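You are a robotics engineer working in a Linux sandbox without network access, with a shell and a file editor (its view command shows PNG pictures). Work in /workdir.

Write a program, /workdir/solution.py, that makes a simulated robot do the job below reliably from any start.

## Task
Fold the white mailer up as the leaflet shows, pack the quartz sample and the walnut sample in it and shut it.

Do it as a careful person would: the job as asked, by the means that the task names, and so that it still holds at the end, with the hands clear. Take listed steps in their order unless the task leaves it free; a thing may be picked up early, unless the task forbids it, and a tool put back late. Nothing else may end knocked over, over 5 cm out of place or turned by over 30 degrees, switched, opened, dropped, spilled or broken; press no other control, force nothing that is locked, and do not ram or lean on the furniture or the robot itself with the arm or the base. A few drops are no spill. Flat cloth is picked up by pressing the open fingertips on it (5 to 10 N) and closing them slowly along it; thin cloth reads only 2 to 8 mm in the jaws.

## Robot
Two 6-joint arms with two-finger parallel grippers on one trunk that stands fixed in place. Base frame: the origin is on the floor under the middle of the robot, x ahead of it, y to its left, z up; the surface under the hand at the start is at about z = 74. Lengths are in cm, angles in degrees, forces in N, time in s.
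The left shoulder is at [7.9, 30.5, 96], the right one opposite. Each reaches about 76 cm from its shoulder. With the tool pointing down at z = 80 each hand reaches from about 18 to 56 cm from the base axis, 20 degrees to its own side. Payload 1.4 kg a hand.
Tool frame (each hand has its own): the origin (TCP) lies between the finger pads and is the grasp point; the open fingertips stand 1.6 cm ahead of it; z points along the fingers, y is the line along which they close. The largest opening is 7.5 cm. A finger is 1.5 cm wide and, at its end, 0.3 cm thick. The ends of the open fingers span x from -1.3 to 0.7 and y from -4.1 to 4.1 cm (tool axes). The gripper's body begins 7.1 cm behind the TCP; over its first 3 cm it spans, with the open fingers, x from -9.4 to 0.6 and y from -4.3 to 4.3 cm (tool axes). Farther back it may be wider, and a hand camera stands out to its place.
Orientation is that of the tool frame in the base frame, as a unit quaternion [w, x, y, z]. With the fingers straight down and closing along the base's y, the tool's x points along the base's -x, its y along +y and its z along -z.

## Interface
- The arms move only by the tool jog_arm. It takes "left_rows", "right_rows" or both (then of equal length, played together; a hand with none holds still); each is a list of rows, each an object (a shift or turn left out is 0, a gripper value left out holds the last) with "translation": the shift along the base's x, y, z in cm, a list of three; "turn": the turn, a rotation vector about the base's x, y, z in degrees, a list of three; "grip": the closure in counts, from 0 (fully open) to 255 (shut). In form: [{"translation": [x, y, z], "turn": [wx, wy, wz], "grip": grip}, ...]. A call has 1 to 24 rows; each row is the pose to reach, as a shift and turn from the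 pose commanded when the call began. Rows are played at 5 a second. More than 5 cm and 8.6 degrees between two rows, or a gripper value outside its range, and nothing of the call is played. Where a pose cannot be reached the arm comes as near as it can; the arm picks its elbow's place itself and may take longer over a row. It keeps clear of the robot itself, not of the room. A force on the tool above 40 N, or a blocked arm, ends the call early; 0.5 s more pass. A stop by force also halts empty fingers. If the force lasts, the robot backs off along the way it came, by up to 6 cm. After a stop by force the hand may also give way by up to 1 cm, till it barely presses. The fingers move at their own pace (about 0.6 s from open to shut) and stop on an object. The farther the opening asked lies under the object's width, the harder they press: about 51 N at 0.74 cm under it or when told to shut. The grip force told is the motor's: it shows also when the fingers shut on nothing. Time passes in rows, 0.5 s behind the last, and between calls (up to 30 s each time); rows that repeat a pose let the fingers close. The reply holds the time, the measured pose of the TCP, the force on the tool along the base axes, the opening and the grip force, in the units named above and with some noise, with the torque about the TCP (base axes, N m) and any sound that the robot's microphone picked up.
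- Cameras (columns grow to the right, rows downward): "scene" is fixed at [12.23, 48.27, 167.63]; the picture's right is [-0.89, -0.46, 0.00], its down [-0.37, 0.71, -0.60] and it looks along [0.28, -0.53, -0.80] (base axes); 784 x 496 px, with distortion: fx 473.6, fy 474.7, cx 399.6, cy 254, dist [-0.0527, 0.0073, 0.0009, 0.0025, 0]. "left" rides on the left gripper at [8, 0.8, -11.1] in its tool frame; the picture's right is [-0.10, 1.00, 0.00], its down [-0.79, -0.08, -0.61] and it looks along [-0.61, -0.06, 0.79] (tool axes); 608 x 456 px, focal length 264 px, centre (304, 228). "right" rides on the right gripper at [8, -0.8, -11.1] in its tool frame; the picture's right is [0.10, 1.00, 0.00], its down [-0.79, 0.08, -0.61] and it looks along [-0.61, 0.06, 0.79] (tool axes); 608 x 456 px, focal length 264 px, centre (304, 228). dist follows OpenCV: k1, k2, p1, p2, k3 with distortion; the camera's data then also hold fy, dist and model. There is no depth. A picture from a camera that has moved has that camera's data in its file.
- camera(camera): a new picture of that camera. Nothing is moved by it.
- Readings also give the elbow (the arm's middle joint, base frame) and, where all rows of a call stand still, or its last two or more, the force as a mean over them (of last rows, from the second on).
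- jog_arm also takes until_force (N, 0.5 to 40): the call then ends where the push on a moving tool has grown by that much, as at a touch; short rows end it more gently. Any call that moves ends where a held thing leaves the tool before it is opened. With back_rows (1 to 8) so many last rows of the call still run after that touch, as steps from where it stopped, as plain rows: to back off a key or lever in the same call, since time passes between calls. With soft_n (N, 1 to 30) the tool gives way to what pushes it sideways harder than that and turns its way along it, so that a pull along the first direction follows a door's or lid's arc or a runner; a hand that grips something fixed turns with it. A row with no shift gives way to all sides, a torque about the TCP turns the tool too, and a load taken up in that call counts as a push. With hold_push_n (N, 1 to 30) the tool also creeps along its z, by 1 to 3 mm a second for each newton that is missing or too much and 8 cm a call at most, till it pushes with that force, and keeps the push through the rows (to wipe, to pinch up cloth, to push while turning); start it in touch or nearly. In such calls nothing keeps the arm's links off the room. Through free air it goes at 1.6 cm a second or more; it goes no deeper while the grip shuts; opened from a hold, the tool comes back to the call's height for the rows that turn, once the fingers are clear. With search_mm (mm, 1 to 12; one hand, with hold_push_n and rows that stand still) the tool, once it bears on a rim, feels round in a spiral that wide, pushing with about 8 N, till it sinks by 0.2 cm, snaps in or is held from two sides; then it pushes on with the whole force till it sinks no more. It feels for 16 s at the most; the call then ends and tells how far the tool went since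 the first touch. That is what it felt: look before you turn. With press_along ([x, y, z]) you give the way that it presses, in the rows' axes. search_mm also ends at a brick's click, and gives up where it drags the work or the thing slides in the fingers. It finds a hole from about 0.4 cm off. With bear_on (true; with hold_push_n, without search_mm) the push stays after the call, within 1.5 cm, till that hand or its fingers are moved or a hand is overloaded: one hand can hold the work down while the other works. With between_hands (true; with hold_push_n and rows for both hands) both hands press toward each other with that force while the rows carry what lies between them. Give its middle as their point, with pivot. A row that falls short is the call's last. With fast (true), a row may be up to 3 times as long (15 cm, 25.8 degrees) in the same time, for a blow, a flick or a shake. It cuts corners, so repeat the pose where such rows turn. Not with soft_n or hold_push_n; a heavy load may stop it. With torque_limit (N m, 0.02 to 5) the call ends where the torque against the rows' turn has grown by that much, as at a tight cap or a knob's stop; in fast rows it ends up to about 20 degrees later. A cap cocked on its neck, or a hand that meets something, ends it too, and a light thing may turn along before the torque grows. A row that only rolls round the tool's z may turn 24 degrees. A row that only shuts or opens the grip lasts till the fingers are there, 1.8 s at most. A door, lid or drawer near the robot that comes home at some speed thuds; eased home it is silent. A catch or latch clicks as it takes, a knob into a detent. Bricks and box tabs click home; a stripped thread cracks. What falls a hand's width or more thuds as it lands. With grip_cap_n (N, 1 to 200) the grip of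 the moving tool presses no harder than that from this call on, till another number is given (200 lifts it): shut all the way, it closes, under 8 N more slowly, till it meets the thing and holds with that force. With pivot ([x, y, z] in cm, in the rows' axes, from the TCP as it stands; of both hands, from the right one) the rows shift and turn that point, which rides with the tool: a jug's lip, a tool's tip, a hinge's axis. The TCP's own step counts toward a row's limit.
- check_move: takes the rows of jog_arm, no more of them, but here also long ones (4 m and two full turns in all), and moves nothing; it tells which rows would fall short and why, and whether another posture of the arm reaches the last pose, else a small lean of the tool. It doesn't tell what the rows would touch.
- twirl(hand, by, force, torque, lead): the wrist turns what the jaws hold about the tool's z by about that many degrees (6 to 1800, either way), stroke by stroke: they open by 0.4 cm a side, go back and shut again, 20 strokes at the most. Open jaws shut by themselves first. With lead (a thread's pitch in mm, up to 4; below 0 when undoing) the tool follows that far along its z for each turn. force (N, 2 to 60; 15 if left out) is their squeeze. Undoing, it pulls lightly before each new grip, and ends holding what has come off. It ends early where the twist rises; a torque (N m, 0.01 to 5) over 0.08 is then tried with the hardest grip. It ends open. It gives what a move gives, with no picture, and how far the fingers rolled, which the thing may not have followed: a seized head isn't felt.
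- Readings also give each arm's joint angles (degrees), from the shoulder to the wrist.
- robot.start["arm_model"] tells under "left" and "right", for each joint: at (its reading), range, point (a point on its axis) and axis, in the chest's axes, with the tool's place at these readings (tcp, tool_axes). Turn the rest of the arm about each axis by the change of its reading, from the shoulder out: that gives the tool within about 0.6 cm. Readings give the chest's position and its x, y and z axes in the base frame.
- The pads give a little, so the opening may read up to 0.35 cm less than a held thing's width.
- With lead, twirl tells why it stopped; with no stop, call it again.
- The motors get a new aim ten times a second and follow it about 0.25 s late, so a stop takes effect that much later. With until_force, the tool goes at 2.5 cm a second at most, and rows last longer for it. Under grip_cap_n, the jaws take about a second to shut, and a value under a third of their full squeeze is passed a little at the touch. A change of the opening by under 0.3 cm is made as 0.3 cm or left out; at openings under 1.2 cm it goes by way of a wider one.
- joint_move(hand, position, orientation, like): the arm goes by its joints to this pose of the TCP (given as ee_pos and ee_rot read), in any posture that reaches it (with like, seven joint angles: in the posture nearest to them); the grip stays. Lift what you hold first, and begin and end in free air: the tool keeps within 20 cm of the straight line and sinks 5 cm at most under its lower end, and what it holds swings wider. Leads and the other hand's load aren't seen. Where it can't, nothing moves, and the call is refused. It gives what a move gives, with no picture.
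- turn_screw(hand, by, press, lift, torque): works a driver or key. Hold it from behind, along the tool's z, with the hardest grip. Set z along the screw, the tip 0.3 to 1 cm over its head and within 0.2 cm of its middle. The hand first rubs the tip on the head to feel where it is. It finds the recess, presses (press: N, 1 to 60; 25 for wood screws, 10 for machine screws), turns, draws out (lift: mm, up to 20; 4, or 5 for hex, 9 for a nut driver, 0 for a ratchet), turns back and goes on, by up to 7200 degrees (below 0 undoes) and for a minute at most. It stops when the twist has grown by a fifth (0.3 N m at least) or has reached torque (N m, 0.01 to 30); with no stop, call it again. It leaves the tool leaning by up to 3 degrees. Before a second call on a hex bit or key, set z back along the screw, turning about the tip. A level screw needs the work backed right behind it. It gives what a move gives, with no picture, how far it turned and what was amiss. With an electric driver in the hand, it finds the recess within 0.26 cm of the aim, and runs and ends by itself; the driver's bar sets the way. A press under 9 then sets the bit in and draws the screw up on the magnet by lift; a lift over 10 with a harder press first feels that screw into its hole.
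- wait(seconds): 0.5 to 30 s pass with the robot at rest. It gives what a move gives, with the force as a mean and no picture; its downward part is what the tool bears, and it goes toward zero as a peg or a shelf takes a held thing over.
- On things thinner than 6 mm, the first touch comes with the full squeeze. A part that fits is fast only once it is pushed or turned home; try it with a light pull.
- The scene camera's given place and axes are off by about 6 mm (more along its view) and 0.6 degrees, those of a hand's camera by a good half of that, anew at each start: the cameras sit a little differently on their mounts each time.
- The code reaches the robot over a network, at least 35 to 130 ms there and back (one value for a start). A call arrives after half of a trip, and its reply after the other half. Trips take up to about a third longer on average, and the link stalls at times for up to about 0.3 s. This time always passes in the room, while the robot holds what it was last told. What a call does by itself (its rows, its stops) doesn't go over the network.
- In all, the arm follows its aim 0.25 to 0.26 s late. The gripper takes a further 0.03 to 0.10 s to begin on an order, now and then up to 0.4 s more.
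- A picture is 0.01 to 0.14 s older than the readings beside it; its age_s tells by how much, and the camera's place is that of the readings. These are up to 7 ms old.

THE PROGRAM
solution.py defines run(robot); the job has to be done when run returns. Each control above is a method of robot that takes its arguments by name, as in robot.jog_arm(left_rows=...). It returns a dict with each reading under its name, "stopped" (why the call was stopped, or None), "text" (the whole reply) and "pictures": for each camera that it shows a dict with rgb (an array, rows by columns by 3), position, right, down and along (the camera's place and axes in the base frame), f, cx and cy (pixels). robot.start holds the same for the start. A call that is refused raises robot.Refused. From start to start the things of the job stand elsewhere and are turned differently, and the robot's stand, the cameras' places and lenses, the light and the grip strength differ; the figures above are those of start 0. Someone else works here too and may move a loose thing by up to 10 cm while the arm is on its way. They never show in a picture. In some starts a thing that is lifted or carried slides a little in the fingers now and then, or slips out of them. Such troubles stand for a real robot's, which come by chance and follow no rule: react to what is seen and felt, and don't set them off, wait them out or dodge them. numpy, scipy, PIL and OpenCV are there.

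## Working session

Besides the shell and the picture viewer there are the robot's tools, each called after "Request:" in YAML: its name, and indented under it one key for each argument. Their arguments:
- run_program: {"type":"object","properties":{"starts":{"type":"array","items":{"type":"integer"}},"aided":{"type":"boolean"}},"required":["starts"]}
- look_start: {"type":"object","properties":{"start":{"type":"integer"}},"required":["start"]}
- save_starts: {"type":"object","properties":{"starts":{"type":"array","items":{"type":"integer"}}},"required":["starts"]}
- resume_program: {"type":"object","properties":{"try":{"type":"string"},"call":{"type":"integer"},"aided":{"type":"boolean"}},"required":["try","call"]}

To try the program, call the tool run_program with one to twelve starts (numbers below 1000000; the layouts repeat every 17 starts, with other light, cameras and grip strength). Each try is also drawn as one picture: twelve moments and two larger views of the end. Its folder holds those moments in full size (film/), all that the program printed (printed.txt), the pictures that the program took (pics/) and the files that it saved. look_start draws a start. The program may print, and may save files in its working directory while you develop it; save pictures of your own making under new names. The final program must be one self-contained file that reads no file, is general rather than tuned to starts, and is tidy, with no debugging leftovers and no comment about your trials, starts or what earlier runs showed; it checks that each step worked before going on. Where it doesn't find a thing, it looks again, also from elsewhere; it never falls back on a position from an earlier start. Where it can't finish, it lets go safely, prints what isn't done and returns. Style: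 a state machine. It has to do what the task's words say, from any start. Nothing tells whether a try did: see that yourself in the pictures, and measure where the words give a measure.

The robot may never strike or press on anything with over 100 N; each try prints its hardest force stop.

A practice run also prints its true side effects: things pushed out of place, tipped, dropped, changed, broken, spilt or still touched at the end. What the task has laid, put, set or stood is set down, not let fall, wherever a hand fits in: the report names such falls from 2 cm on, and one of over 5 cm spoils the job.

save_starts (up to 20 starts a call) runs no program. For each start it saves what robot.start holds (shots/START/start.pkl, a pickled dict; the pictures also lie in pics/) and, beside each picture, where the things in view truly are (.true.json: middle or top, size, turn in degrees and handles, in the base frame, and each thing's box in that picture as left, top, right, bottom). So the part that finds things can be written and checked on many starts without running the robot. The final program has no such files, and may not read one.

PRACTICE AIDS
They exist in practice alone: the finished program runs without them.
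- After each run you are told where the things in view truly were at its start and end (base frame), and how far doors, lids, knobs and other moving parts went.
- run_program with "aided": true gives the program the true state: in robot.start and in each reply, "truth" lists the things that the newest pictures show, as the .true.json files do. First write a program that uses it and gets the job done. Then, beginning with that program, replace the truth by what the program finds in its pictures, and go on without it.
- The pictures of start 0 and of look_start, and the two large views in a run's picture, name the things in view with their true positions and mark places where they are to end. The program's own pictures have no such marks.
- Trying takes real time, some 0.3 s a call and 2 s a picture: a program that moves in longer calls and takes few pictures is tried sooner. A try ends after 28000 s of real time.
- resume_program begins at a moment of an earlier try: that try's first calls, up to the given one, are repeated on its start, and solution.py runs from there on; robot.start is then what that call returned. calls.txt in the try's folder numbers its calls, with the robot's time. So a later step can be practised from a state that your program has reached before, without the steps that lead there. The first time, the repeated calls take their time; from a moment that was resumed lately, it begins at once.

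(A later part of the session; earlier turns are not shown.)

```bash
cd /workdir; cat src/61_slide.py src/62_samples.py src/65_drag.py src/70_walls.py
```

```text
HOLD_R = 3.4


class Slider(Worker):
    """Moves the box about by its raised front wall."""

    def wall_grasp(self, side, x, lean, camera):
        """A pose of jaws round the front wall, from above."""
        angle = self.mailer.angles['front']
        y, z = behind(angle, HOLD_R + (len(self.packed) > 1), 0)
        return Stance(self.mailer, side).hand((x, -FLOOR_Y - y, z), (lean, angle - 90), camera)

    def pinch_wall(self, hand, tool):
        self.go(hand, withdrawn(tool, 5), 3.5)
        self.confirm()
        self.move({hand: [tool]}, step=1.2)
        self.move({}, {hand: SHUT}, rest=3)
        if self.rig.opening(hand) < 0.1:
            raise Setback('the jaws have missed the front wall')
        self.holding.add(hand)
        return self.grip_on(hand)

    def slide_box(self, goal):
        """Slide the box by its front wall to the goal, with a new hold where the wrist runs out of play."""
        for _ in range(6):
            if self.lies_at(goal, *((0.6, 2.5) if self.exacting else (1.3, 5))):
                return
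            start, self.exacting = self.mailer, False
            boxes = [Mailer(between(start.frame, goal.frame, share), start.angles) for share in np.linspace(0, 1, 19)]
            plans = []
            for hand, x, lean, camera in itertools.product(HANDS, (-2.8, 2.8), (0, -20, 20, -35, 35), (0, 180)):
                tools = [box.frame @ inverse(start.frame) @ self.wall_grasp(1, x, lean, camera) for box in boxes]
                merits = [min(self.merit(hand, [tool], box), joint_margin(self.rig.arm(hand).joints(withdrawn(tool, 5))))
                          for tool, box in zip(tools, boxes)]
                count = next((k for k, merit in enumerate(merits) if merit < 1), len(merits))
                plans.append((count + min(merits[:count] + [3]) / 4 - abs(lean) / 100, count, hand, tools[0]))
            _, count, hand, tool = max(plans, key=lambda plan: plan[0])
            if count < 3:
                break
            grip = self.pinch_wall(hand, tool)
            self.move({hand: [grip(box, start.angles['front']) for box in boxes[:count]]}, rest=2)
            self.mailer = boxes[count - 1]
            self.let_go(hand)
            self.survey({'front': (), 'back': ()})
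        raise Setback('the box will not slide into place')


class Packer(Explorer, Slider):
    """Moves the samples: first out of the way, later into the box."""

    @staticmethod
    def sample_grasps(frame):
        """Poses of jaws round a sample, the upright ones first."""
        grasps = []
        for lean, flip in itertools.product((0, 10, -10, 20, -20, 30, -30, 45, -45), (1, -1)):
            c, s = cos_sin(lean)
            axes = axes_from(frame[:3, :3] @ (s, 0, -c), flip * frame[:3, 0])
            grasps.append(pose(carry(frame, (0, 0, -0.5)) - axes @ TIP, axes))
        return grasps

    def holds_sample(self, hand):
        return self.rig.jaws[hand] == SHUT and abs(self.rig.opening(hand) - SAMPLE[1]) < 0.5

    def pick_up(self, hand, plan):
        """Take a hand's sample, after a look from just above it; the way on that plan gives for it."""
        for _ in range(4):
            expected = self.samples[hand]
            self.go(hand, raised(plan(hand, expected)[0], 7), OPEN)
            near = [frame for frame in self.samples_in([self.rig.look(hand)]) if apart(frame, expected)[0] < 13]
            if not near:
                self.note_samples(self.look_round(next(self.lookouts)))
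                continue
            self.samples[hand] = near[0]
            way = plan(hand, near[0])
            distance, angle = apart(raised(way[0], 7), self.rig.target[hand])
            if distance < 2.5 and angle < 15:
                break
        else:
            raise Setback('a sample does not stay in sight')
        self.move({hand: [raised(way[0], 3), way[0]]}, step=1.5)
        self.move({}, {hand: SHUT}, rest=3)
        self.trace('taken', [hand])
        if not self.holds_sample(hand):
            raise Setback('the jaws have missed a sample')
        self.holding.add(hand)
        return way

    def set_down(self, hand, way, opening):
        """Carry a sample along a way and let go at its end; if that is blocked, put it back."""
        rig, start = self.rig, self.samples[hand]
        arrived = rig.move({hand: way[1:-1]}, step=2, rest=1) and self.holds_sample(hand)
        arrived = arrived and rig.move({hand: [raised(way[-1], 0.5), raised(way[-1], -0.1)]}, step=1, rest=2)
        self.trace('down', [hand])
        self.samples[hand] = rig.tool(hand) @ inverse(way[0]) @ start
        self.samples[hand][2, 3] = BENCH + SAMPLE[2] / 2
        if not self.holds_sample(hand):
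            raise Setback('a sample has slipped from the jaws')
        if not arrived:
            reached = int(np.argmin([apart(tool, rig.tool(hand))[0] for tool in way]))
            self.samples[hand] = start
            self.move({hand: way[max(reached - 1, 0)::-1]}, step=2, rest=1)
            raise Setback("a sample's way is blocked")
        self.holding.discard(hand)
        self.move({}, {hand: opening}, rest=2)

    def way_aside(self, hand, frame):
        """The best grasp of a sample, and its way to the hand's end of the bench, beside where the wrist will pass."""
        plans, x = [], self.edge + 27 if hand == 'left' and self.edge < 25 else max(self.edge + 9, 30)
        for grasp, yaw in itertools.product(self.sample_grasps(frame), range(-180, 180, 30)):
            if abs(wrap(yaw - yaw_of(frame))) < 100:
                spot = pose((x, OWN_SIDE[hand] * 50, frame[2, 3]), rotation(Z * yaw))
                leave = spot @ inverse(frame) @ grasp
                merit = min(3, self.merit(hand, [raised(grasp, 7), grasp, leave, raised(leave, 7)]))
                plans.append((merit - apart(grasp, leave)[1] / 100 - abs(spot[1, 0]), grasp, leave))
        _, grasp, leave = max(plans, key=lambda plan: plan[0])
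        return [grasp, raised(grasp, 1), raised(leave, 1), leave]

    def clear_samples(self):
        """Move the samples out of the blank's sweep."""
        for hand in HANDS:
            if OWN_SIDE[hand] * self.samples[hand][1, 3] < 44:
                way = self.pick_up(hand, self.way_aside)
                self.set_down(hand, way, OPEN)
                self.move({hand: [raised(way[-1], 7)]})

    def way_in(self, hand, frame):
        """The best grasp of a sample, and its way: low round the lid's wing, over the side wall and down."""
        box, out, plans = self.mailer.level().frame, -OWN_SIDE[hand], []
        level, over = CARD / 2 + SAMPLE[2] * (len(self.packed) + 0.5), WALL + SAMPLE[2] / 2 + 1.3
        for grasp, yaw, wide in itertools.product(self.sample_grasps(frame), (0, 180), (20, 23)):
            stops = [(out * wide, 12, 2), (out * wide, 1, 2), (out * 17, -1, 2), (out * 17, -1, over),
                     (0, -1, over), (0, -0.3, over - 1), (0, -0.3, level)]
            way = [grasp, raised(grasp, 1)] + [box @ pose(stop, rotation(Z * yaw)) @ inverse(frame) @ grasp for stop in stops]
            turn = apart(grasp, way[-1])[1]
            if turn < 150:
                merit = min(1.0, self.merit(hand, [raised(grasp, 7), *way[1:], between(way[2], way[3], 0.6)]))
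                plans.append((merit - turn / 500 - wide / 30, way))
        self.trace(f'plan {max(p[0] for p in plans):.2f}', ())
        return max(plans, key=lambda plan: plan[0])[1]

    def has_fallen_in(self, hand):
        """Brush a sample that has slipped near the box off the side wall, and feel whether it then lies inside."""
        def above(x):
            frames = [self.mailer.level().frame @ pose((x, -1, WALL + 1), rotation(Z * yaw)) for yaw in (0, 180)]
            return [grasp for frame in frames for grasp in self.sample_grasps(frame)]
        if apart(self.samples[hand], self.mailer.frame)[0] > 16:
            return False
        out = -OWN_SIDE[hand]
        sweep = max(zip(above(out * 16), above(out * 4)), key=lambda path: min(1.0, self.merit(hand, path)))
        self.go(hand, sweep[0], 3.0)
        self.move({hand: [sweep[1]]}, step=1)
        self.survey()
        self.go(hand, max(above(0), key=lambda tool: min(1.0, self.merit(hand, [tool, raised(tool, -5)]))), 3.0)
        start, height = self.rig.target[hand], self.feel_down(hand)
        self.move({hand: [start]}, step=1.5)
        self.trace(f'felt {height:.1f}')
        return height > CARD + SAMPLE[2] * (len(self.packed) + 0.4)

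    def pack_samples(self):
        for hand in HANDS:
            if hand in self.packed:
                continue
            self.slide_box(Mailer.lying(max(41, self.edge + 14.5), -3 * OWN_SIDE[hand], -90 + 38 * OWN_SIDE[hand]))
            if not self.has_fallen_in(hand):
                self.park(other(hand))
                way = self.pick_up(hand, self.way_in)
                self.set_down(hand, way, SAMPLE[1] + 0.7)
                self.move({hand: [raised(way[-1], 1), way[-2], raised(way[-3], 1), raised(way[-4], 1)]}, step=1.5)
            self.packed.append(hand)
            del self.samples[hand]
            self.survey()


BLANK_MIDDLE = np.array([0, 5.0, 0])
PRESS_SPOTS = np.array([(x, y, 0.0) for x, y in both_halves(
    [(4, -9.3), (12, -8.6), (13.2, -3), (13.2, 3), (19.5, -2), (19.5, 2), (12, 8.6), (11.2, 17.8), (4, 19), (3.5, 25.5)])])
CREEP = 1.15


class Dragger(Worker):
    """Slides the flat blank about under two fingertips."""

    def drag_blank(self):
        """Slide the blank to the open middle of the bench, turn it there, and slide a side flap out over the edge."""
        goal = Mailer.lying(self.edge + 11.7, np.interp(self.edge, (21, 22, 32), (18, 14, 11)), 181)
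        clearing = np.array([max(38, self.edge + 13), 7, goal.centre[2]])
        for _ in range(12):
            for hand in HANDS:
                self.overlook(hand, carry(self.mailer.frame, BLANK_MIDDLE))
            views = self.look()
            self.observe(views, guesses=[self.mailer.level(), Mailer(find_blank(views).frame, self.mailer.angles)])
            middle, turn = carry(self.mailer.frame, BLANK_MIDDLE), wrap(goal.yaw - self.mailer.yaw)
            shift = carry(goal.frame, BLANK_MIDDLE) - middle
            if abs(goal.centre[0] - self.mailer.centre[0]) < 1.1 and abs(shift[1]) < 2.5 and abs(turn) < 5:
                return
            if abs(turn) > 25:
                shift = clearing - middle
                turn = turn if np.linalg.norm(shift) < 8 else 0
            shift = shift * 16 / max(16.0, np.linalg.norm(shift))
            turn = np.clip(turn, -52, 52)
            self.stroke(middle, CREEP * shift, CREEP * turn)
            self.mailer = Mailer(pose(shift) @ turned(Z, middle, turn) @ self.mailer.frame, self.mailer.angles)
        raise Setback('the blank will not slide into place')

    def stroke_path(self, hand, middle, shift, turn):
        """The way of one hand's fingertips, on a flap well out to its side."""
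        ideal, plans = middle + 16 * OWN_SIDE[hand] * heading(90 - turn / 2), []
        flat = PRESS_SPOTS[((PRESS_SPOTS[:, 1] < FLOOR_Y) | (self.mailer.angles['back'] < 8))
                           & ((PRESS_SPOTS[:, 1] > -FLOOR_Y) | (self.mailer.angles['front'] < 8))]
        for spot in sorted(carry(self.mailer.frame, flat), key=lambda p: np.linalg.norm(p - ideal))[:5]:
            tips = [carry(turned(Z, middle, share * turn), spot) + share * shift for share in np.linspace(0, 1, 6)]
            for lean in (12, 25, 40):
                path = []
                for tip in tips:
                    toward = math.degrees(math.atan2(*(SHOULDER[hand][:3, 3] - tip)[1::-1]))
                    axes = leaning(toward - 25 * OWN_SIDE[hand], lean, toward)
                    path.append(pose((*tip[:2], BENCH - 0.2) - axes @ TIP, axes))
                inside = min(tip[0] for tip in tips) - self.edge - 1
                plans.append((min(2.0, inside, self.merit(hand, path)), path))
        return max(plans, key=lambda plan: plan[0])[1]

    def stroke(self, middle, shift, turn):
        """Press two fingertips on the blank and lead them on, aiming beyond by as much as the arms give way."""
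        rig, paths = self.rig, {}
        for hand in HANDS:
            paths[hand] = self.stroke_path(hand, middle, shift, turn)
            self.go(hand, raised(paths[hand][0], 3), SHUT)
        self.move({hand: [raised(path[0], 1.2), path[0], path[0]] for hand, path in paths.items()}, step=1)
        self.trace('pressed')
        going = rig.move({hand: path[1:] for hand, path in paths.items()}, step=1.5)
        for _ in range(4):
            short = {hand: (carry(path[-1], TIP) - carry(rig.tool(hand), TIP)) * (1, 1, 0) for hand, path in paths.items()}
            self.trace(f'short {list(short.values())}')
            if not going or max(map(np.linalg.norm, short.values())) < 0.7:
                break
            if max(np.linalg.norm(rig.strain(hand)) for hand in HANDS) > 5:
                break
            going = rig.move({hand: [moved(rig.target[hand], short[hand])] for hand in HANDS}, step=0.6, rest=1)
        ends = {hand: moved(rig.target[hand], -rig.strain(hand) * (1, 1, 0)) for hand in HANDS}
        self.move({hand: [raised(end, 0.3), raised(end, 1), raised(end, 3)] for hand, end in ends.items()}, step=1.2)


PINCH_X, PINCH_R = 1.5, 3.0
PUSH_X, PUSH_R, FORK = 2.2, 4.8, 5.0
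TILT, LOW, SWING = 17, 26, 96
SKEW = turned(-Y, TIP, 11)


class WallFolder(Slider):
    """Raises the back and front walls while a side flap points at the robot and the lid to its right."""

    def crosswise(self):
        """The stance with x away from the robot."""
        return Stance(self.mailer.level(), -1)

    @staticmethod
    def jaws_round_front(mailer, radius):
        """The left jaws' pose round the front wall, so far from its crease."""
        at = Stance(Mailer(mailer.frames()['front']), -1)
        return at.hand((PINCH_X, -FLOOR_Y - radius, -0.6 + (radius - PINCH_R) * 0.15), (0, -68)) @ SKEW

    def tip_blank(self):
        """Press the side flap down over the bench's edge, so that the blank tips up."""
        at, flat = self.crosswise(), self.mailer
        pivot = at.local((self.edge, flat.centre[1], BENCH))[0]
        lever = min(3.5, self.edge - ROBOT_DECK[1][0], pivot + 15.5)
        lean, camera = ((18, 6), 180) if self.edge < 21 else ((20, 24), 90)

        def tipped(tilt):
            return Mailer(turned(-Y, np.array([self.edge, 0, BENCH]), tilt) @ flat.frame, {**flat.angles, 'outer+': -7})

        def press(height):
            return at.hand((pivot - lever + max(0.0, height - 0.7) * 0.7, 3, height), lean, camera)
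        self.go('left', self.jaws_round_front(tipped(TILT), 10), 4.0)
        self.go('right', press(2.5), SHUT)
        self.confirm()
        self.holding.add('right')
        self.move({'right': [press(0.7)]}, step=0.7)
        depth = lever * math.tan(math.radians(TILT))
        for _ in range(4):
            self.rig.move({'right': [press(-depth)]}, step=0.7, rest=2)
            self.observe(self.look(), guesses=[tipped(tilt) for tilt in range(4, 31, 4)])
            tilt = math.degrees(math.acos(self.mailer.frame[2, 2]))
            if 12.5 < tilt < 25:
                return [press(0.7), press(4)]
            depth += (TILT - tilt) * 0.05
        raise Setback('the blank does not tip')

    def take_front(self):
        """Take the front wall by its faces."""
        at, flat, way_off = self.crosswise(), self.mailer, []
        if flat.angles['front'] < LOW:
            way_off = self.tip_blank()
        else:
            self.go('left', self.jaws_round_front(flat, 9), 3.0)
        self.move({'left': [self.jaws_round_front(self.mailer, radius) for radius in (9, PINCH_R)]}, step=1)
        self.move({}, {'left': SHUT}, rest=3)
        self.trace('pinched')
        if self.rig.opening('left') < 0.1:
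            raise Setback('the jaws have missed the front wall')
        self.holding.add('left')
        if way_off:
            self.move({'right': way_off}, step=1.5)
            self.holding.discard('right')
        c, s = cos_sin(LOW)
        low = at.hand((PINCH_X, -FLOOR_Y - PINCH_R * c, 0.3 + PINCH_R * s), (0, LOW - 90)) @ SKEW
        self.move({'left': [low]}, step=1, turn=4)
        self.see_held(flat)

    def see_held(self, place):
        """Observe the blank while its front wall is held low: the stiff crease may lift the floor a little."""
        self.mailer = place.folded({'front': LOW})
        self.overlook('right', place.centre)
        lifted = place.moved(turned(X, PANELS['back'].crease, -5))
        self.observe(self.look(), {'front': (), 'back': ()},
                     [self.mailer, lifted.folded({'front': LOW - 5, 'back': place.angles['back'] + 5})])

    def start_back(self):
        """Slide the blank clear of the robot and start the back wall's crease."""
        place = Mailer.lying(max(41.5, self.edge + 8.5), 12, 182)
        self.move({'left': [self.grip_on('left')(place, LOW)]}, step=1.5, turn=4, rest=1)
        self.see_held(place)
        for _ in range(3):
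            if self.mailer.angles['back'] < 40:
                self.swing_floor()
        if self.mailer.angles['back'] < 40:
            raise Setback('the back wall has not taken its crease')

    def swing_floor(self):
        """Pin the back wall to the bench and swing the floor up about their crease."""
        grip, place, at = self.grip_on('left'), self.mailer.level().folded({'back': 0}), self.crosswise()

        def swung(angle):
            return grip(place.moved(turned(X, PANELS['back'].crease, -angle)), max(3, LOW - angle))

        def pin(height):
            return at.hand((PINCH_X, FLOOR_Y + 1.8, height), (0, 45))
        top = next((a for a in range(SWING, 80, -3) if joint_margin(self.rig.arm('left').joints(swung(a))) > 5), 80)
        self.go('right', pin(2.5 + self.mailer.angles['back'] / 20), SHUT)
        self.move({'right': [pin(-1.0)]}, step=0.8, rest=1)
        self.trace('pinned')
        self.move({'left': [swung(angle) for angle in np.linspace(0, top, 22)]})
        self.rig.wait(6)
        self.trace(f'swung {top}')
        self.move({'left': [swung(angle) for angle in np.linspace(top, 50, 8)]})
        self.move({'right': [pin(0.5), pin(1.5), withdrawn(pin(2), 22)]})
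        self.move({'left': [swung(angle) for angle in np.linspace(50, 0, 10)]})
        self.mailer = place.folded({'back': 48, 'front': LOW})
        self.observe(self.look(), {'back': (0, 20, 30, 40, 56), 'front': ()}, [self.mailer])

    def push_pose(self, wall, angle, depth, opening=SHUT):
        """A fingertip behind a wall that stands at this angle; toward the end it bears down by depth."""
        at, way = self.crosswise(), PANELS[wall].outward[1]
        y, z = behind(angle, PUSH_R, np.interp(angle, (50, 145), (0.2 if opening else 0.35, -0.35)))
        tip = (PUSH_X, way * (FLOOR_Y + y), z - depth * np.interp(angle, (130, 145), (0, 1)))
        lean = np.interp(angle, (45, 100, 120, 145), (40, 40, 50, 35) if opening else (76, 70, 58, 38))
        return by_finger(at.hand(tip, (0, way * lean)), opening, at.axes[:, 1] * way)

    def crease_wall(self, wall, push, depth):
        """Push a wall over, a little farther each time, till it springs back to just short of upright."""
        for _ in range(5):
            if self.mailer.angles[wall] > 85:
                return
            push(depth)
            self.mailer = self.mailer.folded({wall: 84})
            self.survey({'front': (), 'back': (), wall: (20, 35, 50, 62, 74, 92)})
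            if self.mailer.angles[wall] < 50:
                break
            depth += min(1.0, (87.5 - self.mailer.angles[wall]) * 0.15)
        raise Setback(f'the {wall} wall will not stay up')

    def push_back(self, depth):
        """Push the back wall over; the front wall's crease, bent meanwhile, keeps the floor down."""
        grip, place = self.grip_on('left'), self.mailer.level().moved(pose(-0.3 * Z))
        angles = np.linspace(self.mailer.angles['back'] - 4, 145, 20)
        self.go('right', withdrawn(self.push_pose('back', angles[0], 0), 2), SHUT)
        self.move({'right': [self.push_pose('back', angle, depth) for angle in angles],
                   'left': [grip(place, np.interp(angle, (90, 125), (60, LOW))) for angle in angles]})
        self.rig.wait(7)
        self.trace('held')
        self.move({'right': [self.push_pose('back', angle, depth) for angle in np.linspace(145, 70, 12)]})
        self.mailer = self.mailer.level().folded({'front': LOW})

    def raise_back(self):
        self.crease_wall('back', self.push_back, 1.4)

    def start_front(self):
        """Turn the front wall up in the jaws, and let go of it."""
        grip, place = self.grip_on('left'), self.mailer.level().moved(pose(-0.2 * Z))
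        self.park('right')
        self.move({'left': [grip(place, angle) for angle in np.linspace(LOW, 107, 18)]})
        self.rig.wait(6)
        self.move({'left': [grip(place, angle) for angle in np.linspace(107, 62, 8)]})
        self.let_go('left')
        self.mailer = self.mailer.folded({'front': 60})
        self.survey({'front': (0, 20, 40, 52), 'back': ()})
        if self.mailer.angles['front'] < 35:
            raise Setback('the front wall has not taken its crease')

    def push_front(self, depth):
        """Bring the front wall upright in the jaws, open them and push on, against a finger behind the box."""
        at, rest = self.crosswise(), self.mailer.angles['front']

        def pinch(angle):
            y, z = behind(angle, PUSH_R, 0)
            return at.hand((PUSH_X, -FLOOR_Y - y, z), (0, angle - 90))

        def foot(angle):
            return at.hand((PUSH_X, FLOOR_Y + np.interp(angle, (100, 135), (0.1, -0.5)), 1.0), (0, 58))

        def sweep(angles):
            self.move({'left': [self.push_pose('front', angle, depth, FORK) for angle in angles],
                       'right': [foot(angle) for angle in angles]})
        self.go('right', withdrawn(foot(0), 2), SHUT)
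        self.go('left', withdrawn(pinch(rest), 4), 3.0)
        self.confirm()
        self.move({'left': [pinch(rest)], 'right': [withdrawn(foot(0), 0.4)]}, step=1)
        self.move({}, {'left': SHUT}, rest=3)
        self.move({'left': [raised(pinch(angle), -0.2) for angle in np.linspace(rest, 100, 8)], 'right': [foot(0)]})
        self.trace('upright')
        widths = np.linspace(0.5, FORK, 6)
        self.move({'left': [by_finger(pinch(100), width, -at.axes[:, 1]) for width in widths]}, {'left': widths})
        self.move({'left': [self.push_pose('front', 100, 0, FORK)]}, turn=4)
        sweep(np.linspace(100, 145, 12))
        self.rig.wait(7)
        self.trace('held')
        sweep(np.linspace(145, 70, 12))
        self.move({hand: [withdrawn(self.rig.target[hand], 5)] for hand in HANDS})

    def raise_front(self):
        self.slide_box(Mailer.lying(max(41.5, self.edge + 8.5), 10.5, 182))
        self.crease_wall('front', self.push_front, 1.0)
```

```bash
cd /workdir; cat src/75_sides.py src/80_lid.py
```

```text
WORKER = {1: 'right', -1: 'left'}
HOLD_X, EAR_R = -2.8, 4.3
ROLL_X, ROLL_LEAN = 20.5, 28


def side_creases(side):
    return tuple(name + SIDES[side] for name in ('outer', 'rim', 'inner'))


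class SideFolder(Slider):
    """Makes the side walls while the front wall faces the robot: one hand holds that wall, the other folds."""

    def face_front(self, y):
        self.slide_box(Mailer.lying(max(37.0, self.edge + 7), y, -90))

    def hold(self, side):
        """Hold the box down by its front wall, leaning away from one side; the hand's pose for a lift of that side."""
        hand, place = WORKER[-side], self.mailer
        grip = self.pinch_wall(hand, self.wall_grasp(side, HOLD_X, -35, 180))
        self.held_at, self.held_place = carry(grip(place, 88), TIP), place

        def holder(tilt):
            tilted = place.moved(turned(-side * Y, -side * FLOOR_X * X, tilt))
            return raised(grip(tilted, 88), -depth * max(0.0, 1 - tilt / 3))
        depth = self.bear_down(hand, grip(place, 88), 15)
        self.holder = holder

    def held_box(self, hand):
        """The box where the hand that holds it has taken it."""
        shift = carry(self.rig.tool(hand), TIP) - self.held_at
        return Mailer(moved(self.held_place.frame, shift * (1, 1, 0)), self.mailer.angles)

    def unhold(self, side):
        hand = WORKER[-side]
        self.move({hand: [moved(self.rig.target[hand], -self.rig.strain(hand))]}, step=0.5)
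        self.let_go(hand)

    def fold_ear(self, side, wall):
        """Push an ear round from the side, the back one from under the lid's wing."""
        at, hand, way = Stance(self.mailer, side), WORKER[side], PANELS[wall].outward[1]
        lean, height, swing, end = {'back': (58, 2.6, (-8, -42), 146), 'front': (45, 3.3, (-10, 8), 138)}[wall]
        crease_y = FLOOR_Y + behind(self.mailer.angles[wall], height, 0)[0]

        def push(angle):
            (c, s), gap = cos_sin(angle), np.interp(angle, (0, 150), (0.7, -0.3))
            back = at.axes @ heading(np.interp(angle, (20, 150), swing))
            back = back * cos_sin(lean)[1] + Z * cos_sin(lean)[0]
            axes = axes_from(-back, -Z if wall == 'front' else np.cross(back, Z) * side)
            tip = (EAR_X + EAR_R * c + gap * s, way * (crease_y - EAR_R * s + gap * c), height)
            return pose(at.point(tip) - axes @ TIP, axes)
        name = f'{wall} ear{SIDES[side]}'
        start = self.mailer.angles[name] - 30
        self.go(hand, push(start), SHUT)
        self.move({hand: [push(angle) for angle in np.linspace(start, end, 34)]})
        self.rig.wait(6)
        self.trace('held')
        self.move({hand: [push(angle) for angle in np.linspace(end, 70, 10)] + [withdrawn(push(70), 3)]})
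        self.mailer = self.mailer.folded({name: 85})

    def fold_ears(self):
        for hand in HANDS:
            self.park(hand)
        for side, tag in SIDES.items():
            for _ in range(4):
                walls = [wall for wall in ('back', 'front') if self.mailer.angles[f'{wall} ear{tag}'] < 72]
                if not walls:
                    break
                self.face_front(4)
                self.hold(side)
                for wall in walls:
                    self.fold_ear(side, wall)
                self.unhold(side)
                self.survey({'front': (), 'back': (), **{f'{wall} ear{tag}': (0, 45, 65) for wall in walls}})
            else:
                raise Setback('an ear will not stay in')

    def stand_back_wall(self, side):
        """Nudge the back wall upright from behind, so that its ears lie low enough for the rims."""
        at, hand = Stance(self.mailer, side), WORKER[side]

        def push(angle):
            y, z = behind(angle, 5.0, 0.15)
            return at.hand((8.0, FLOOR_Y + y, z), (45, lean), -90) @ pose(-0.6 * X)
        for lean in (12, 8, 4):
            if joint_margin(self.rig.arm(hand).joints(push(60))) > 6:
                break
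        self.go(hand, push(60), SHUT)
        self.move({hand: [push(angle) for angle in np.linspace(60, 91, 10)]}, rest=3)
        self.trace('nudged')
        self.move({hand: [push(angle) for angle in np.linspace(91, 65, 8)]})
        self.mailer = self.mailer.folded({'back': 87})

    def roll_side(self, side):
        """Get under the side flap, raise it and roll its inner wall over the ears."""
        at, hand, mate = Stance(self.mailer, side), WORKER[side], WORKER[-side]

        def contact(outer, bend, gap=0.2):
            frames = Mailer(pose(Z * CARD / 2), {'outer+': outer, 'rim+': bend / 2, 'inner+': bend / 2}).frames()
            return carry(frames['inner+'], (np.interp(bend, (110, 150), (ROLL_X, 21.9)), 0, -gap))

        def jaws(upper, lean, opening):
            """The pose with the upper fingertip at a point."""
            (c, s), (forward, back) = cos_sin(lean), cos_sin(ROLL_LEAN)
            axes = axes_from(at.axes @ (-s * forward, back, -c * forward), at.axes @ (-s * back, -forward, -c * back))
            return pose(at.point(upper + opening / 2 * np.array([c, 0, -s])) - axes @ TIP, axes)

        def straddle(bend):
            """Jaws with one fingertip on the inner wall and one on the outer."""
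            upper = contact(90, bend, 0.4)
            x, _, z = np.array([FLOOR_X + CARD / 2, 0, np.interp(bend, (56, 90, 155), (4.9, 4.4, 1.3))]) - upper
            lean = max(0.0, math.degrees(math.atan2(-z, x)))
            push = np.interp(bend, (56, 120, 160), (0.3, 0.7, 0.3))
            return moved(jaws(upper, lean, math.hypot(x, z)), -push * at.axes[:, 0]), math.hypot(x, z)

        def play(steps, **options):
            self.move({hand: [tool for tool, _ in steps]}, {hand: [width for _, width in steps]}, **options)
        under = np.array([ROLL_X + 0.3, 0, 1.3])
        self.go(hand, jaws(under + 5 * X, 60, 0), SHUT)
        self.move({mate: [self.holder(tilt) for tilt in range(0, 12)]}, rest=1)
        self.move({hand: [jaws(under, 60, 0)]}, step=1)
        self.move({mate: [self.holder(tilt) for tilt in range(11, -1, -1)],
                   hand: [jaws(under + (contact(20, 12) - under) * share, 60, 0) for share in np.linspace(0, 1, 12)]})
        self.trace('lowered')
        at = Stance(self.held_box(mate), side)
        outers = np.linspace(20, 84, 22)
        play([(jaws(contact(outer, outer * 0.62), np.interp(outer, (60, 84), (60, 48)), width), width)
              for outer, width in zip(outers, np.interp(outers, (35, 55), (0, 5.6)))] + [straddle(56)], rest=1)
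        self.rig.wait(3)
        self.trace('upright')
        play([straddle(bend) for bend in np.linspace(56, 120, 20)])
        self.trace('bend 120')
        play([straddle(bend) for bend in np.linspace(120, 160, 20)])
        self.trace('bend 160')
        self.mailer = self.held_box(mate).folded(dict.fromkeys(side_creases(side), 90))

    def lock_side(self, side):
        """Pinch the double wall till its tabs stand over their slots, drag them in, and seat the rim."""
        rig, at, hand = self.rig, Stance(self.mailer, side), WORKER[side]

        def jaws(x, z):
            return at.hand((x, 0, z), (0, -ROLL_LEAN), -90)
        self.move({hand: [jaws(x, 1.25) for x in (8.9, 9.2, 9.5)]}, {hand: [2.0, 1.0, SHUT]}, rest=3)
        self.trace('pinched')
        middle = at.local(carry(rig.tool(hand), TIP))[0]
        for _ in range(4):
            self.move({hand: [jaws(middle, 1.3), jaws(middle, 2.0)]}, {hand: 1.6}, rest=1)
            self.move({}, {hand: SHUT}, rest=8, grip_cap_n=16)
            self.trace('light')
            for height in (1.2, 0.8, 0.4):
                going = rig.move({hand: [jaws(middle, height)]}, step=0.2, rest=1)
                self.trace('dragged')
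                if not going or rig.heard.count('click') > 1:
                    break
            middle, _, height = at.local(carry(rig.tool(hand), TIP))
            self.move({hand: [jaws(middle, height)]}, rest=2, grip_cap_n=200)
            if 'click' in rig.heard and rig.opening(hand) < 1.2:
                break
        self.move({hand: [rig.target[hand], jaws(middle, WALL + 1.6)]}, {hand: 2.5}, step=1.5)
        self.move({hand: [jaws(middle - 0.15, WALL + 1.6)]}, {hand: SHUT}, rest=2)
        self.trace('above')
        self.bear_down(hand, jaws(middle - 0.15, WALL + 0.4), 20)
        rig.wait(2)
        self.trace('seated')
        self.move({hand: [jaws(middle, WALL + 4)]})

    def make_sides(self):
        for side in (-1, 1):
            outer = 'outer' + SIDES[side]
            standing = self.mailer.angles[outer] > 80
            if standing and side in self.locked:
                continue
            self.locked.discard(side)
            self.face_front(4)
            self.hold(side)
            if standing:
                jaws = [Stance(self.mailer, side).hand((9.3, 0, z), (0, -ROLL_LEAN), -90) for z in (WALL + 3, 1.5)]
                self.go(WORKER[side], jaws[0], 4.0)
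                self.move({WORKER[side]: jaws}, step=1)
            else:
                if not self.locked:
                    self.stand_back_wall(side)
                self.rig.heard.clear()
                self.roll_side(side)
            self.lock_side(side)
            self.unhold(side)
            self.survey({'front': (), 'back': (), side_creases(side): (55,)})
            if self.mailer.angles[outer] < 80:
                raise Setback('a side wall has sprung open')
            if not standing and 'click' not in self.rig.heard:
                raise Setback('the tabs have not clicked home')
            self.locked.add(side)
            self.mailer = self.mailer.folded(dict.fromkeys(side_creases(side), 90))


WING_R, WING_Z = 4.3, 11.6
TUCK, FORK_LEAN = 5.82, 55


class Closer(SideFolder, WallFolder):
    """Creases the tuck flap and the wings, and shuts the lid."""

    def fold_wing(self, side):
        """Push a wing round from behind till it nearly lies on the lid."""
        hand, name, place = WORKER[side], 'wing' + SIDES[side], self.held_box(WORKER[-side])
        at, lean = Stance(place, side), 68

        def push(angle):
            (c, s), gap = cos_sin(angle), np.interp(angle, (0, 150), (0.7, -0.2))
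            back = at.axes @ heading(np.interp(angle, (20, 150), (-8, -42))) * cos_sin(lean)[1] + Z * cos_sin(lean)[0]
            axes = axes_from(-back, np.cross(back, Z) * side)
            crease = carry(place.frames()['lid'], (side * WING_X, 11.95 + WING_Z - WALL, 0))
            tip = crease + at.axes @ (WING_R * c + gap * s, -WING_R * s + gap * c, 0)
            return pose(tip - axes @ TIP, axes)
        start = place.angles[name] - 30
        self.go(hand, push(start), SHUT)
        self.move({hand: [push(angle) for angle in np.linspace(start, 160, 44)]})
        self.rig.wait(6)
        self.trace('held')
        self.move({hand: [push(angle) for angle in np.linspace(160, 70, 12)] + [withdrawn(push(70), 3)]})
        self.mailer = place.folded({name: 88})

    def fold_wings(self):
        for side in (-1, 1):
            name = 'wing' + SIDES[side]
            for _ in range(4):
                if self.mailer.angles[name] > 76:
                    break
                self.face_front(0)
                self.hold(side)
                self.fold_wing(side)
                self.unhold(side)
                self.survey({'lid': (), name: (0, 45, 68)})
            else:
                raise Setback('a wing will not stay in')

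    def on_lid(self, panel, radius, lid, tuck=0, gap=0.0):
        """A point outside the lid or the tuck flap, so far from its crease, as crosswise() counts places."""
        frame = self.mailer.level().folded({'lid': lid, 'tuck': tuck}).frames()[panel]
        return self.crosswise().local(carry(frame, PANELS[panel].crease + (0, radius, -CARD / 2 - gap)))

    def lower_lid(self):
        """Bring the lid down, its wings inside the side walls, while a fingertip stops the front wall."""
        if self.mailer.angles['lid'] > 40:
            return
        self.slide_box(Mailer.lying(max(38.0, self.edge + 8.5), 7, 180))
        at, hand, mate = self.crosswise(), 'right', 'left'
        stop = at.hand((0, -FLOOR_Y, 5.0), (0, -68))

        def push(angle, gap=0.0):
            tip = self.on_lid('lid', np.interp(angle, (0, 40), (10.2, 8.8)), angle, gap=gap)
            return at.hand(tip, (0, np.interp(angle, (0, 90), (58, 20))))
        start = self.mailer.angles['lid']
        self.go(mate, withdrawn(stop, 2), SHUT)
        self.go(hand, push(start, 2.5), SHUT)
        self.confirm()
        self.move({mate: [stop], hand: [push(start, 0.6)]}, step=1)
        self.trace('stopped')
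        self.move({hand: [push(angle) for angle in np.linspace(start, 62, 32)]})
        self.trace('lid 62')
        self.move({mate: [withdrawn(stop, 8)]})
        self.move({hand: [push(angle) for angle in np.linspace(62, 90, 12)]})
        self.rig.wait(5)
        self.trace('down')
        self.move({hand: [push(angle) for angle in np.linspace(90, 45, 10)] + [push(45, 2.5)]})
        self.mailer = self.mailer.folded({'lid': 52})
        self.survey({'lid': (20, 36, 44, 60)})
        if self.mailer.angles['lid'] < 40:
            raise Setback('the lid has not taken its crease')

    def back_up(self):
        """Set two fingertips behind the back wall, unless they are there."""
        at, hand = self.crosswise(), 'right'
        stops = [at.hand((0, FLOOR_Y + 0.35, 5.3), (0, lean), camera) for lean in (72, 62, 50) for camera in (90, -90)]
        if min(apart(stop, self.rig.target[hand])[0] for stop in stops) > 1.2:
            stop = max(stops, key=lambda tool: min(1.5, self.merit(hand, [withdrawn(tool, 2), tool])))
            self.go(hand, withdrawn(stop, 2), 6.0)
            self.confirm()
            self.move({hand: [stop]}, step=1)

    def lead_tuck(self, jaws, way):
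        """Take the jaws through states of the lid and the flap, aiming beyond by what the two hands give way."""
        rig, backward, backer, tucker = self.rig, self.crosswise().axes[:, 1], 'right', 'left'
        before = rig.strain(backer)
        for a, b in zip(way, way[1:]):
            give = np.clip((rig.strain(tucker) - rig.strain(backer) + before) @ backward, 0, 1.5) * backward
            rows = [jaws(*state) for state in np.linspace(a, b, 7)[1:]]
            self.move({tucker: [moved(tool, give) for tool, _ in rows]}, {tucker: [width for _, width in rows]})
            self.trace(str(np.round(b)))

    def crease_tuck(self):
        """Catch the tuck flap's end under the fingers' slanted edges, bend it down and push it toward the hinge."""
        if self.mailer.angles['tuck'] > 45:
            return
        self.back_up()
        at, hand = self.crosswise(), 'left'

        def jaws(lid, tuck, lean):
            return at.hand(self.on_lid('tuck', TUCK, lid, tuck), (0, -lean), -90) @ pose((1.6, 0, 1.05)), 5.0
        start = self.mailer.angles['lid'], self.mailer.angles['tuck'], 0
        self.go(hand, moved(jaws(*start)[0], at.axes @ (0, -2, 2.5)), 5.0)
        self.lead_tuck(jaws, [start, start, (88, 0, 0), (87, 40, 0), (83, 50, 28), (68, 70, 32), (55, 90, 32), (44, 108, 32)])
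        self.rig.wait(4)
        self.trace('held')
        rows = [jaws(*state)[0] for state in np.linspace((44, 108, 32), (58, 55, 32), 10)]
        self.move({hand: rows + [moved(rows[-1], at.axes @ (0, -3, 1))]})
        self.mailer = self.mailer.folded({'lid': 50, 'tuck': 62})
        self.survey({'lid': (42, 58), 'tuck': (0, 25, 45)}, [hand])
        if self.mailer.angles['tuck'] < 45:
            raise Setback('the tuck flap has not taken its crease')

    def tuck_in(self):
        """Push the tuck flap in with one finger, and with the other press its crease down till it is behind the wall."""
        if self.tucked():
            return
        self.back_up()
        at, hand = self.crosswise(), 'left'
        across = np.array([0, *cos_sin(FORK_LEAN)])

        def jaws(lid, tuck, radius, slack):
            lower = self.on_lid('tuck', radius, lid, tuck)
            width = (self.on_lid('tuck', 0, lid, tuck) - lower) @ across + slack
            return at.hand(lower + across * width / 2, (0, -FORK_LEAN)), width
        start = self.mailer.angles['lid'], self.mailer.angles['tuck'], 4.2, 2.0
        tool, width = jaws(*start)
        self.go(hand, withdrawn(tool, 2.5), width)
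        self.lead_tuck(jaws, [start, start, (52, 82, 4.2, 2.0), (52, 100, 4.2, 1.8), (50, 110, 4.2, 1.2), (52, 110, 4.2, 0),
                              (60, 109, 3.7, 0), (68, 105, 3.2, 0.1)])
        away = moved(self.rig.target[hand], at.axes @ (across + (0, -2, 0.3)))
        self.move({hand: [*(between(self.rig.target[hand], away, share) for share in (0.2, 0.4, 0.6, 0.8, 1)), withdrawn(away, 2)]},
                  {hand: self.rig.jaws[hand] + np.array([0.4, 0.8, 1.2, 1.6, 2, 2])})
        self.trace('let go')
        self.mailer = self.mailer.folded({'lid': 68, 'tuck': 98})
        self.survey({'lid': (44, 52, 60, 76, 88), 'tuck': (66, 85)}, [hand])
        if not self.tucked():
            raise Setback('the tuck flap is not behind the front wall')

    def tucked(self):
        """Whether the tuck flap's end is below the front wall's top, and not outside it."""
        _, y, z = self.on_lid('tuck', TUCK, self.mailer.angles['lid'], self.mailer.angles['tuck'])
        return z < WALL and y > -FLOOR_Y - 0.5

    def press_lid(self):
        at, hand = self.crosswise(), 'left'

        def press(angle, gap=0.0):
            return at.hand(self.on_lid('lid', 9.3, angle, gap=gap), (0, -10))
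        self.go(hand, press(self.mailer.angles['lid'], 2.5), SHUT)
        self.move({hand: [press(angle) for angle in np.linspace(self.mailer.angles['lid'], 90, 6)]}, step=1)
        self.bear_down(hand, press(90), 15)
        self.rig.wait(6)
        self.trace('pressed')
        self.move({hand: [press(90, 5)]}, step=1)
        self.mailer = self.mailer.folded({'lid': 90, 'tuck': 90})
        self.survey({'lid': (55, 70, 80), 'tuck': ()})
        if self.mailer.angles['lid'] < 87:
            raise Setback('the lid does not stay shut')
```

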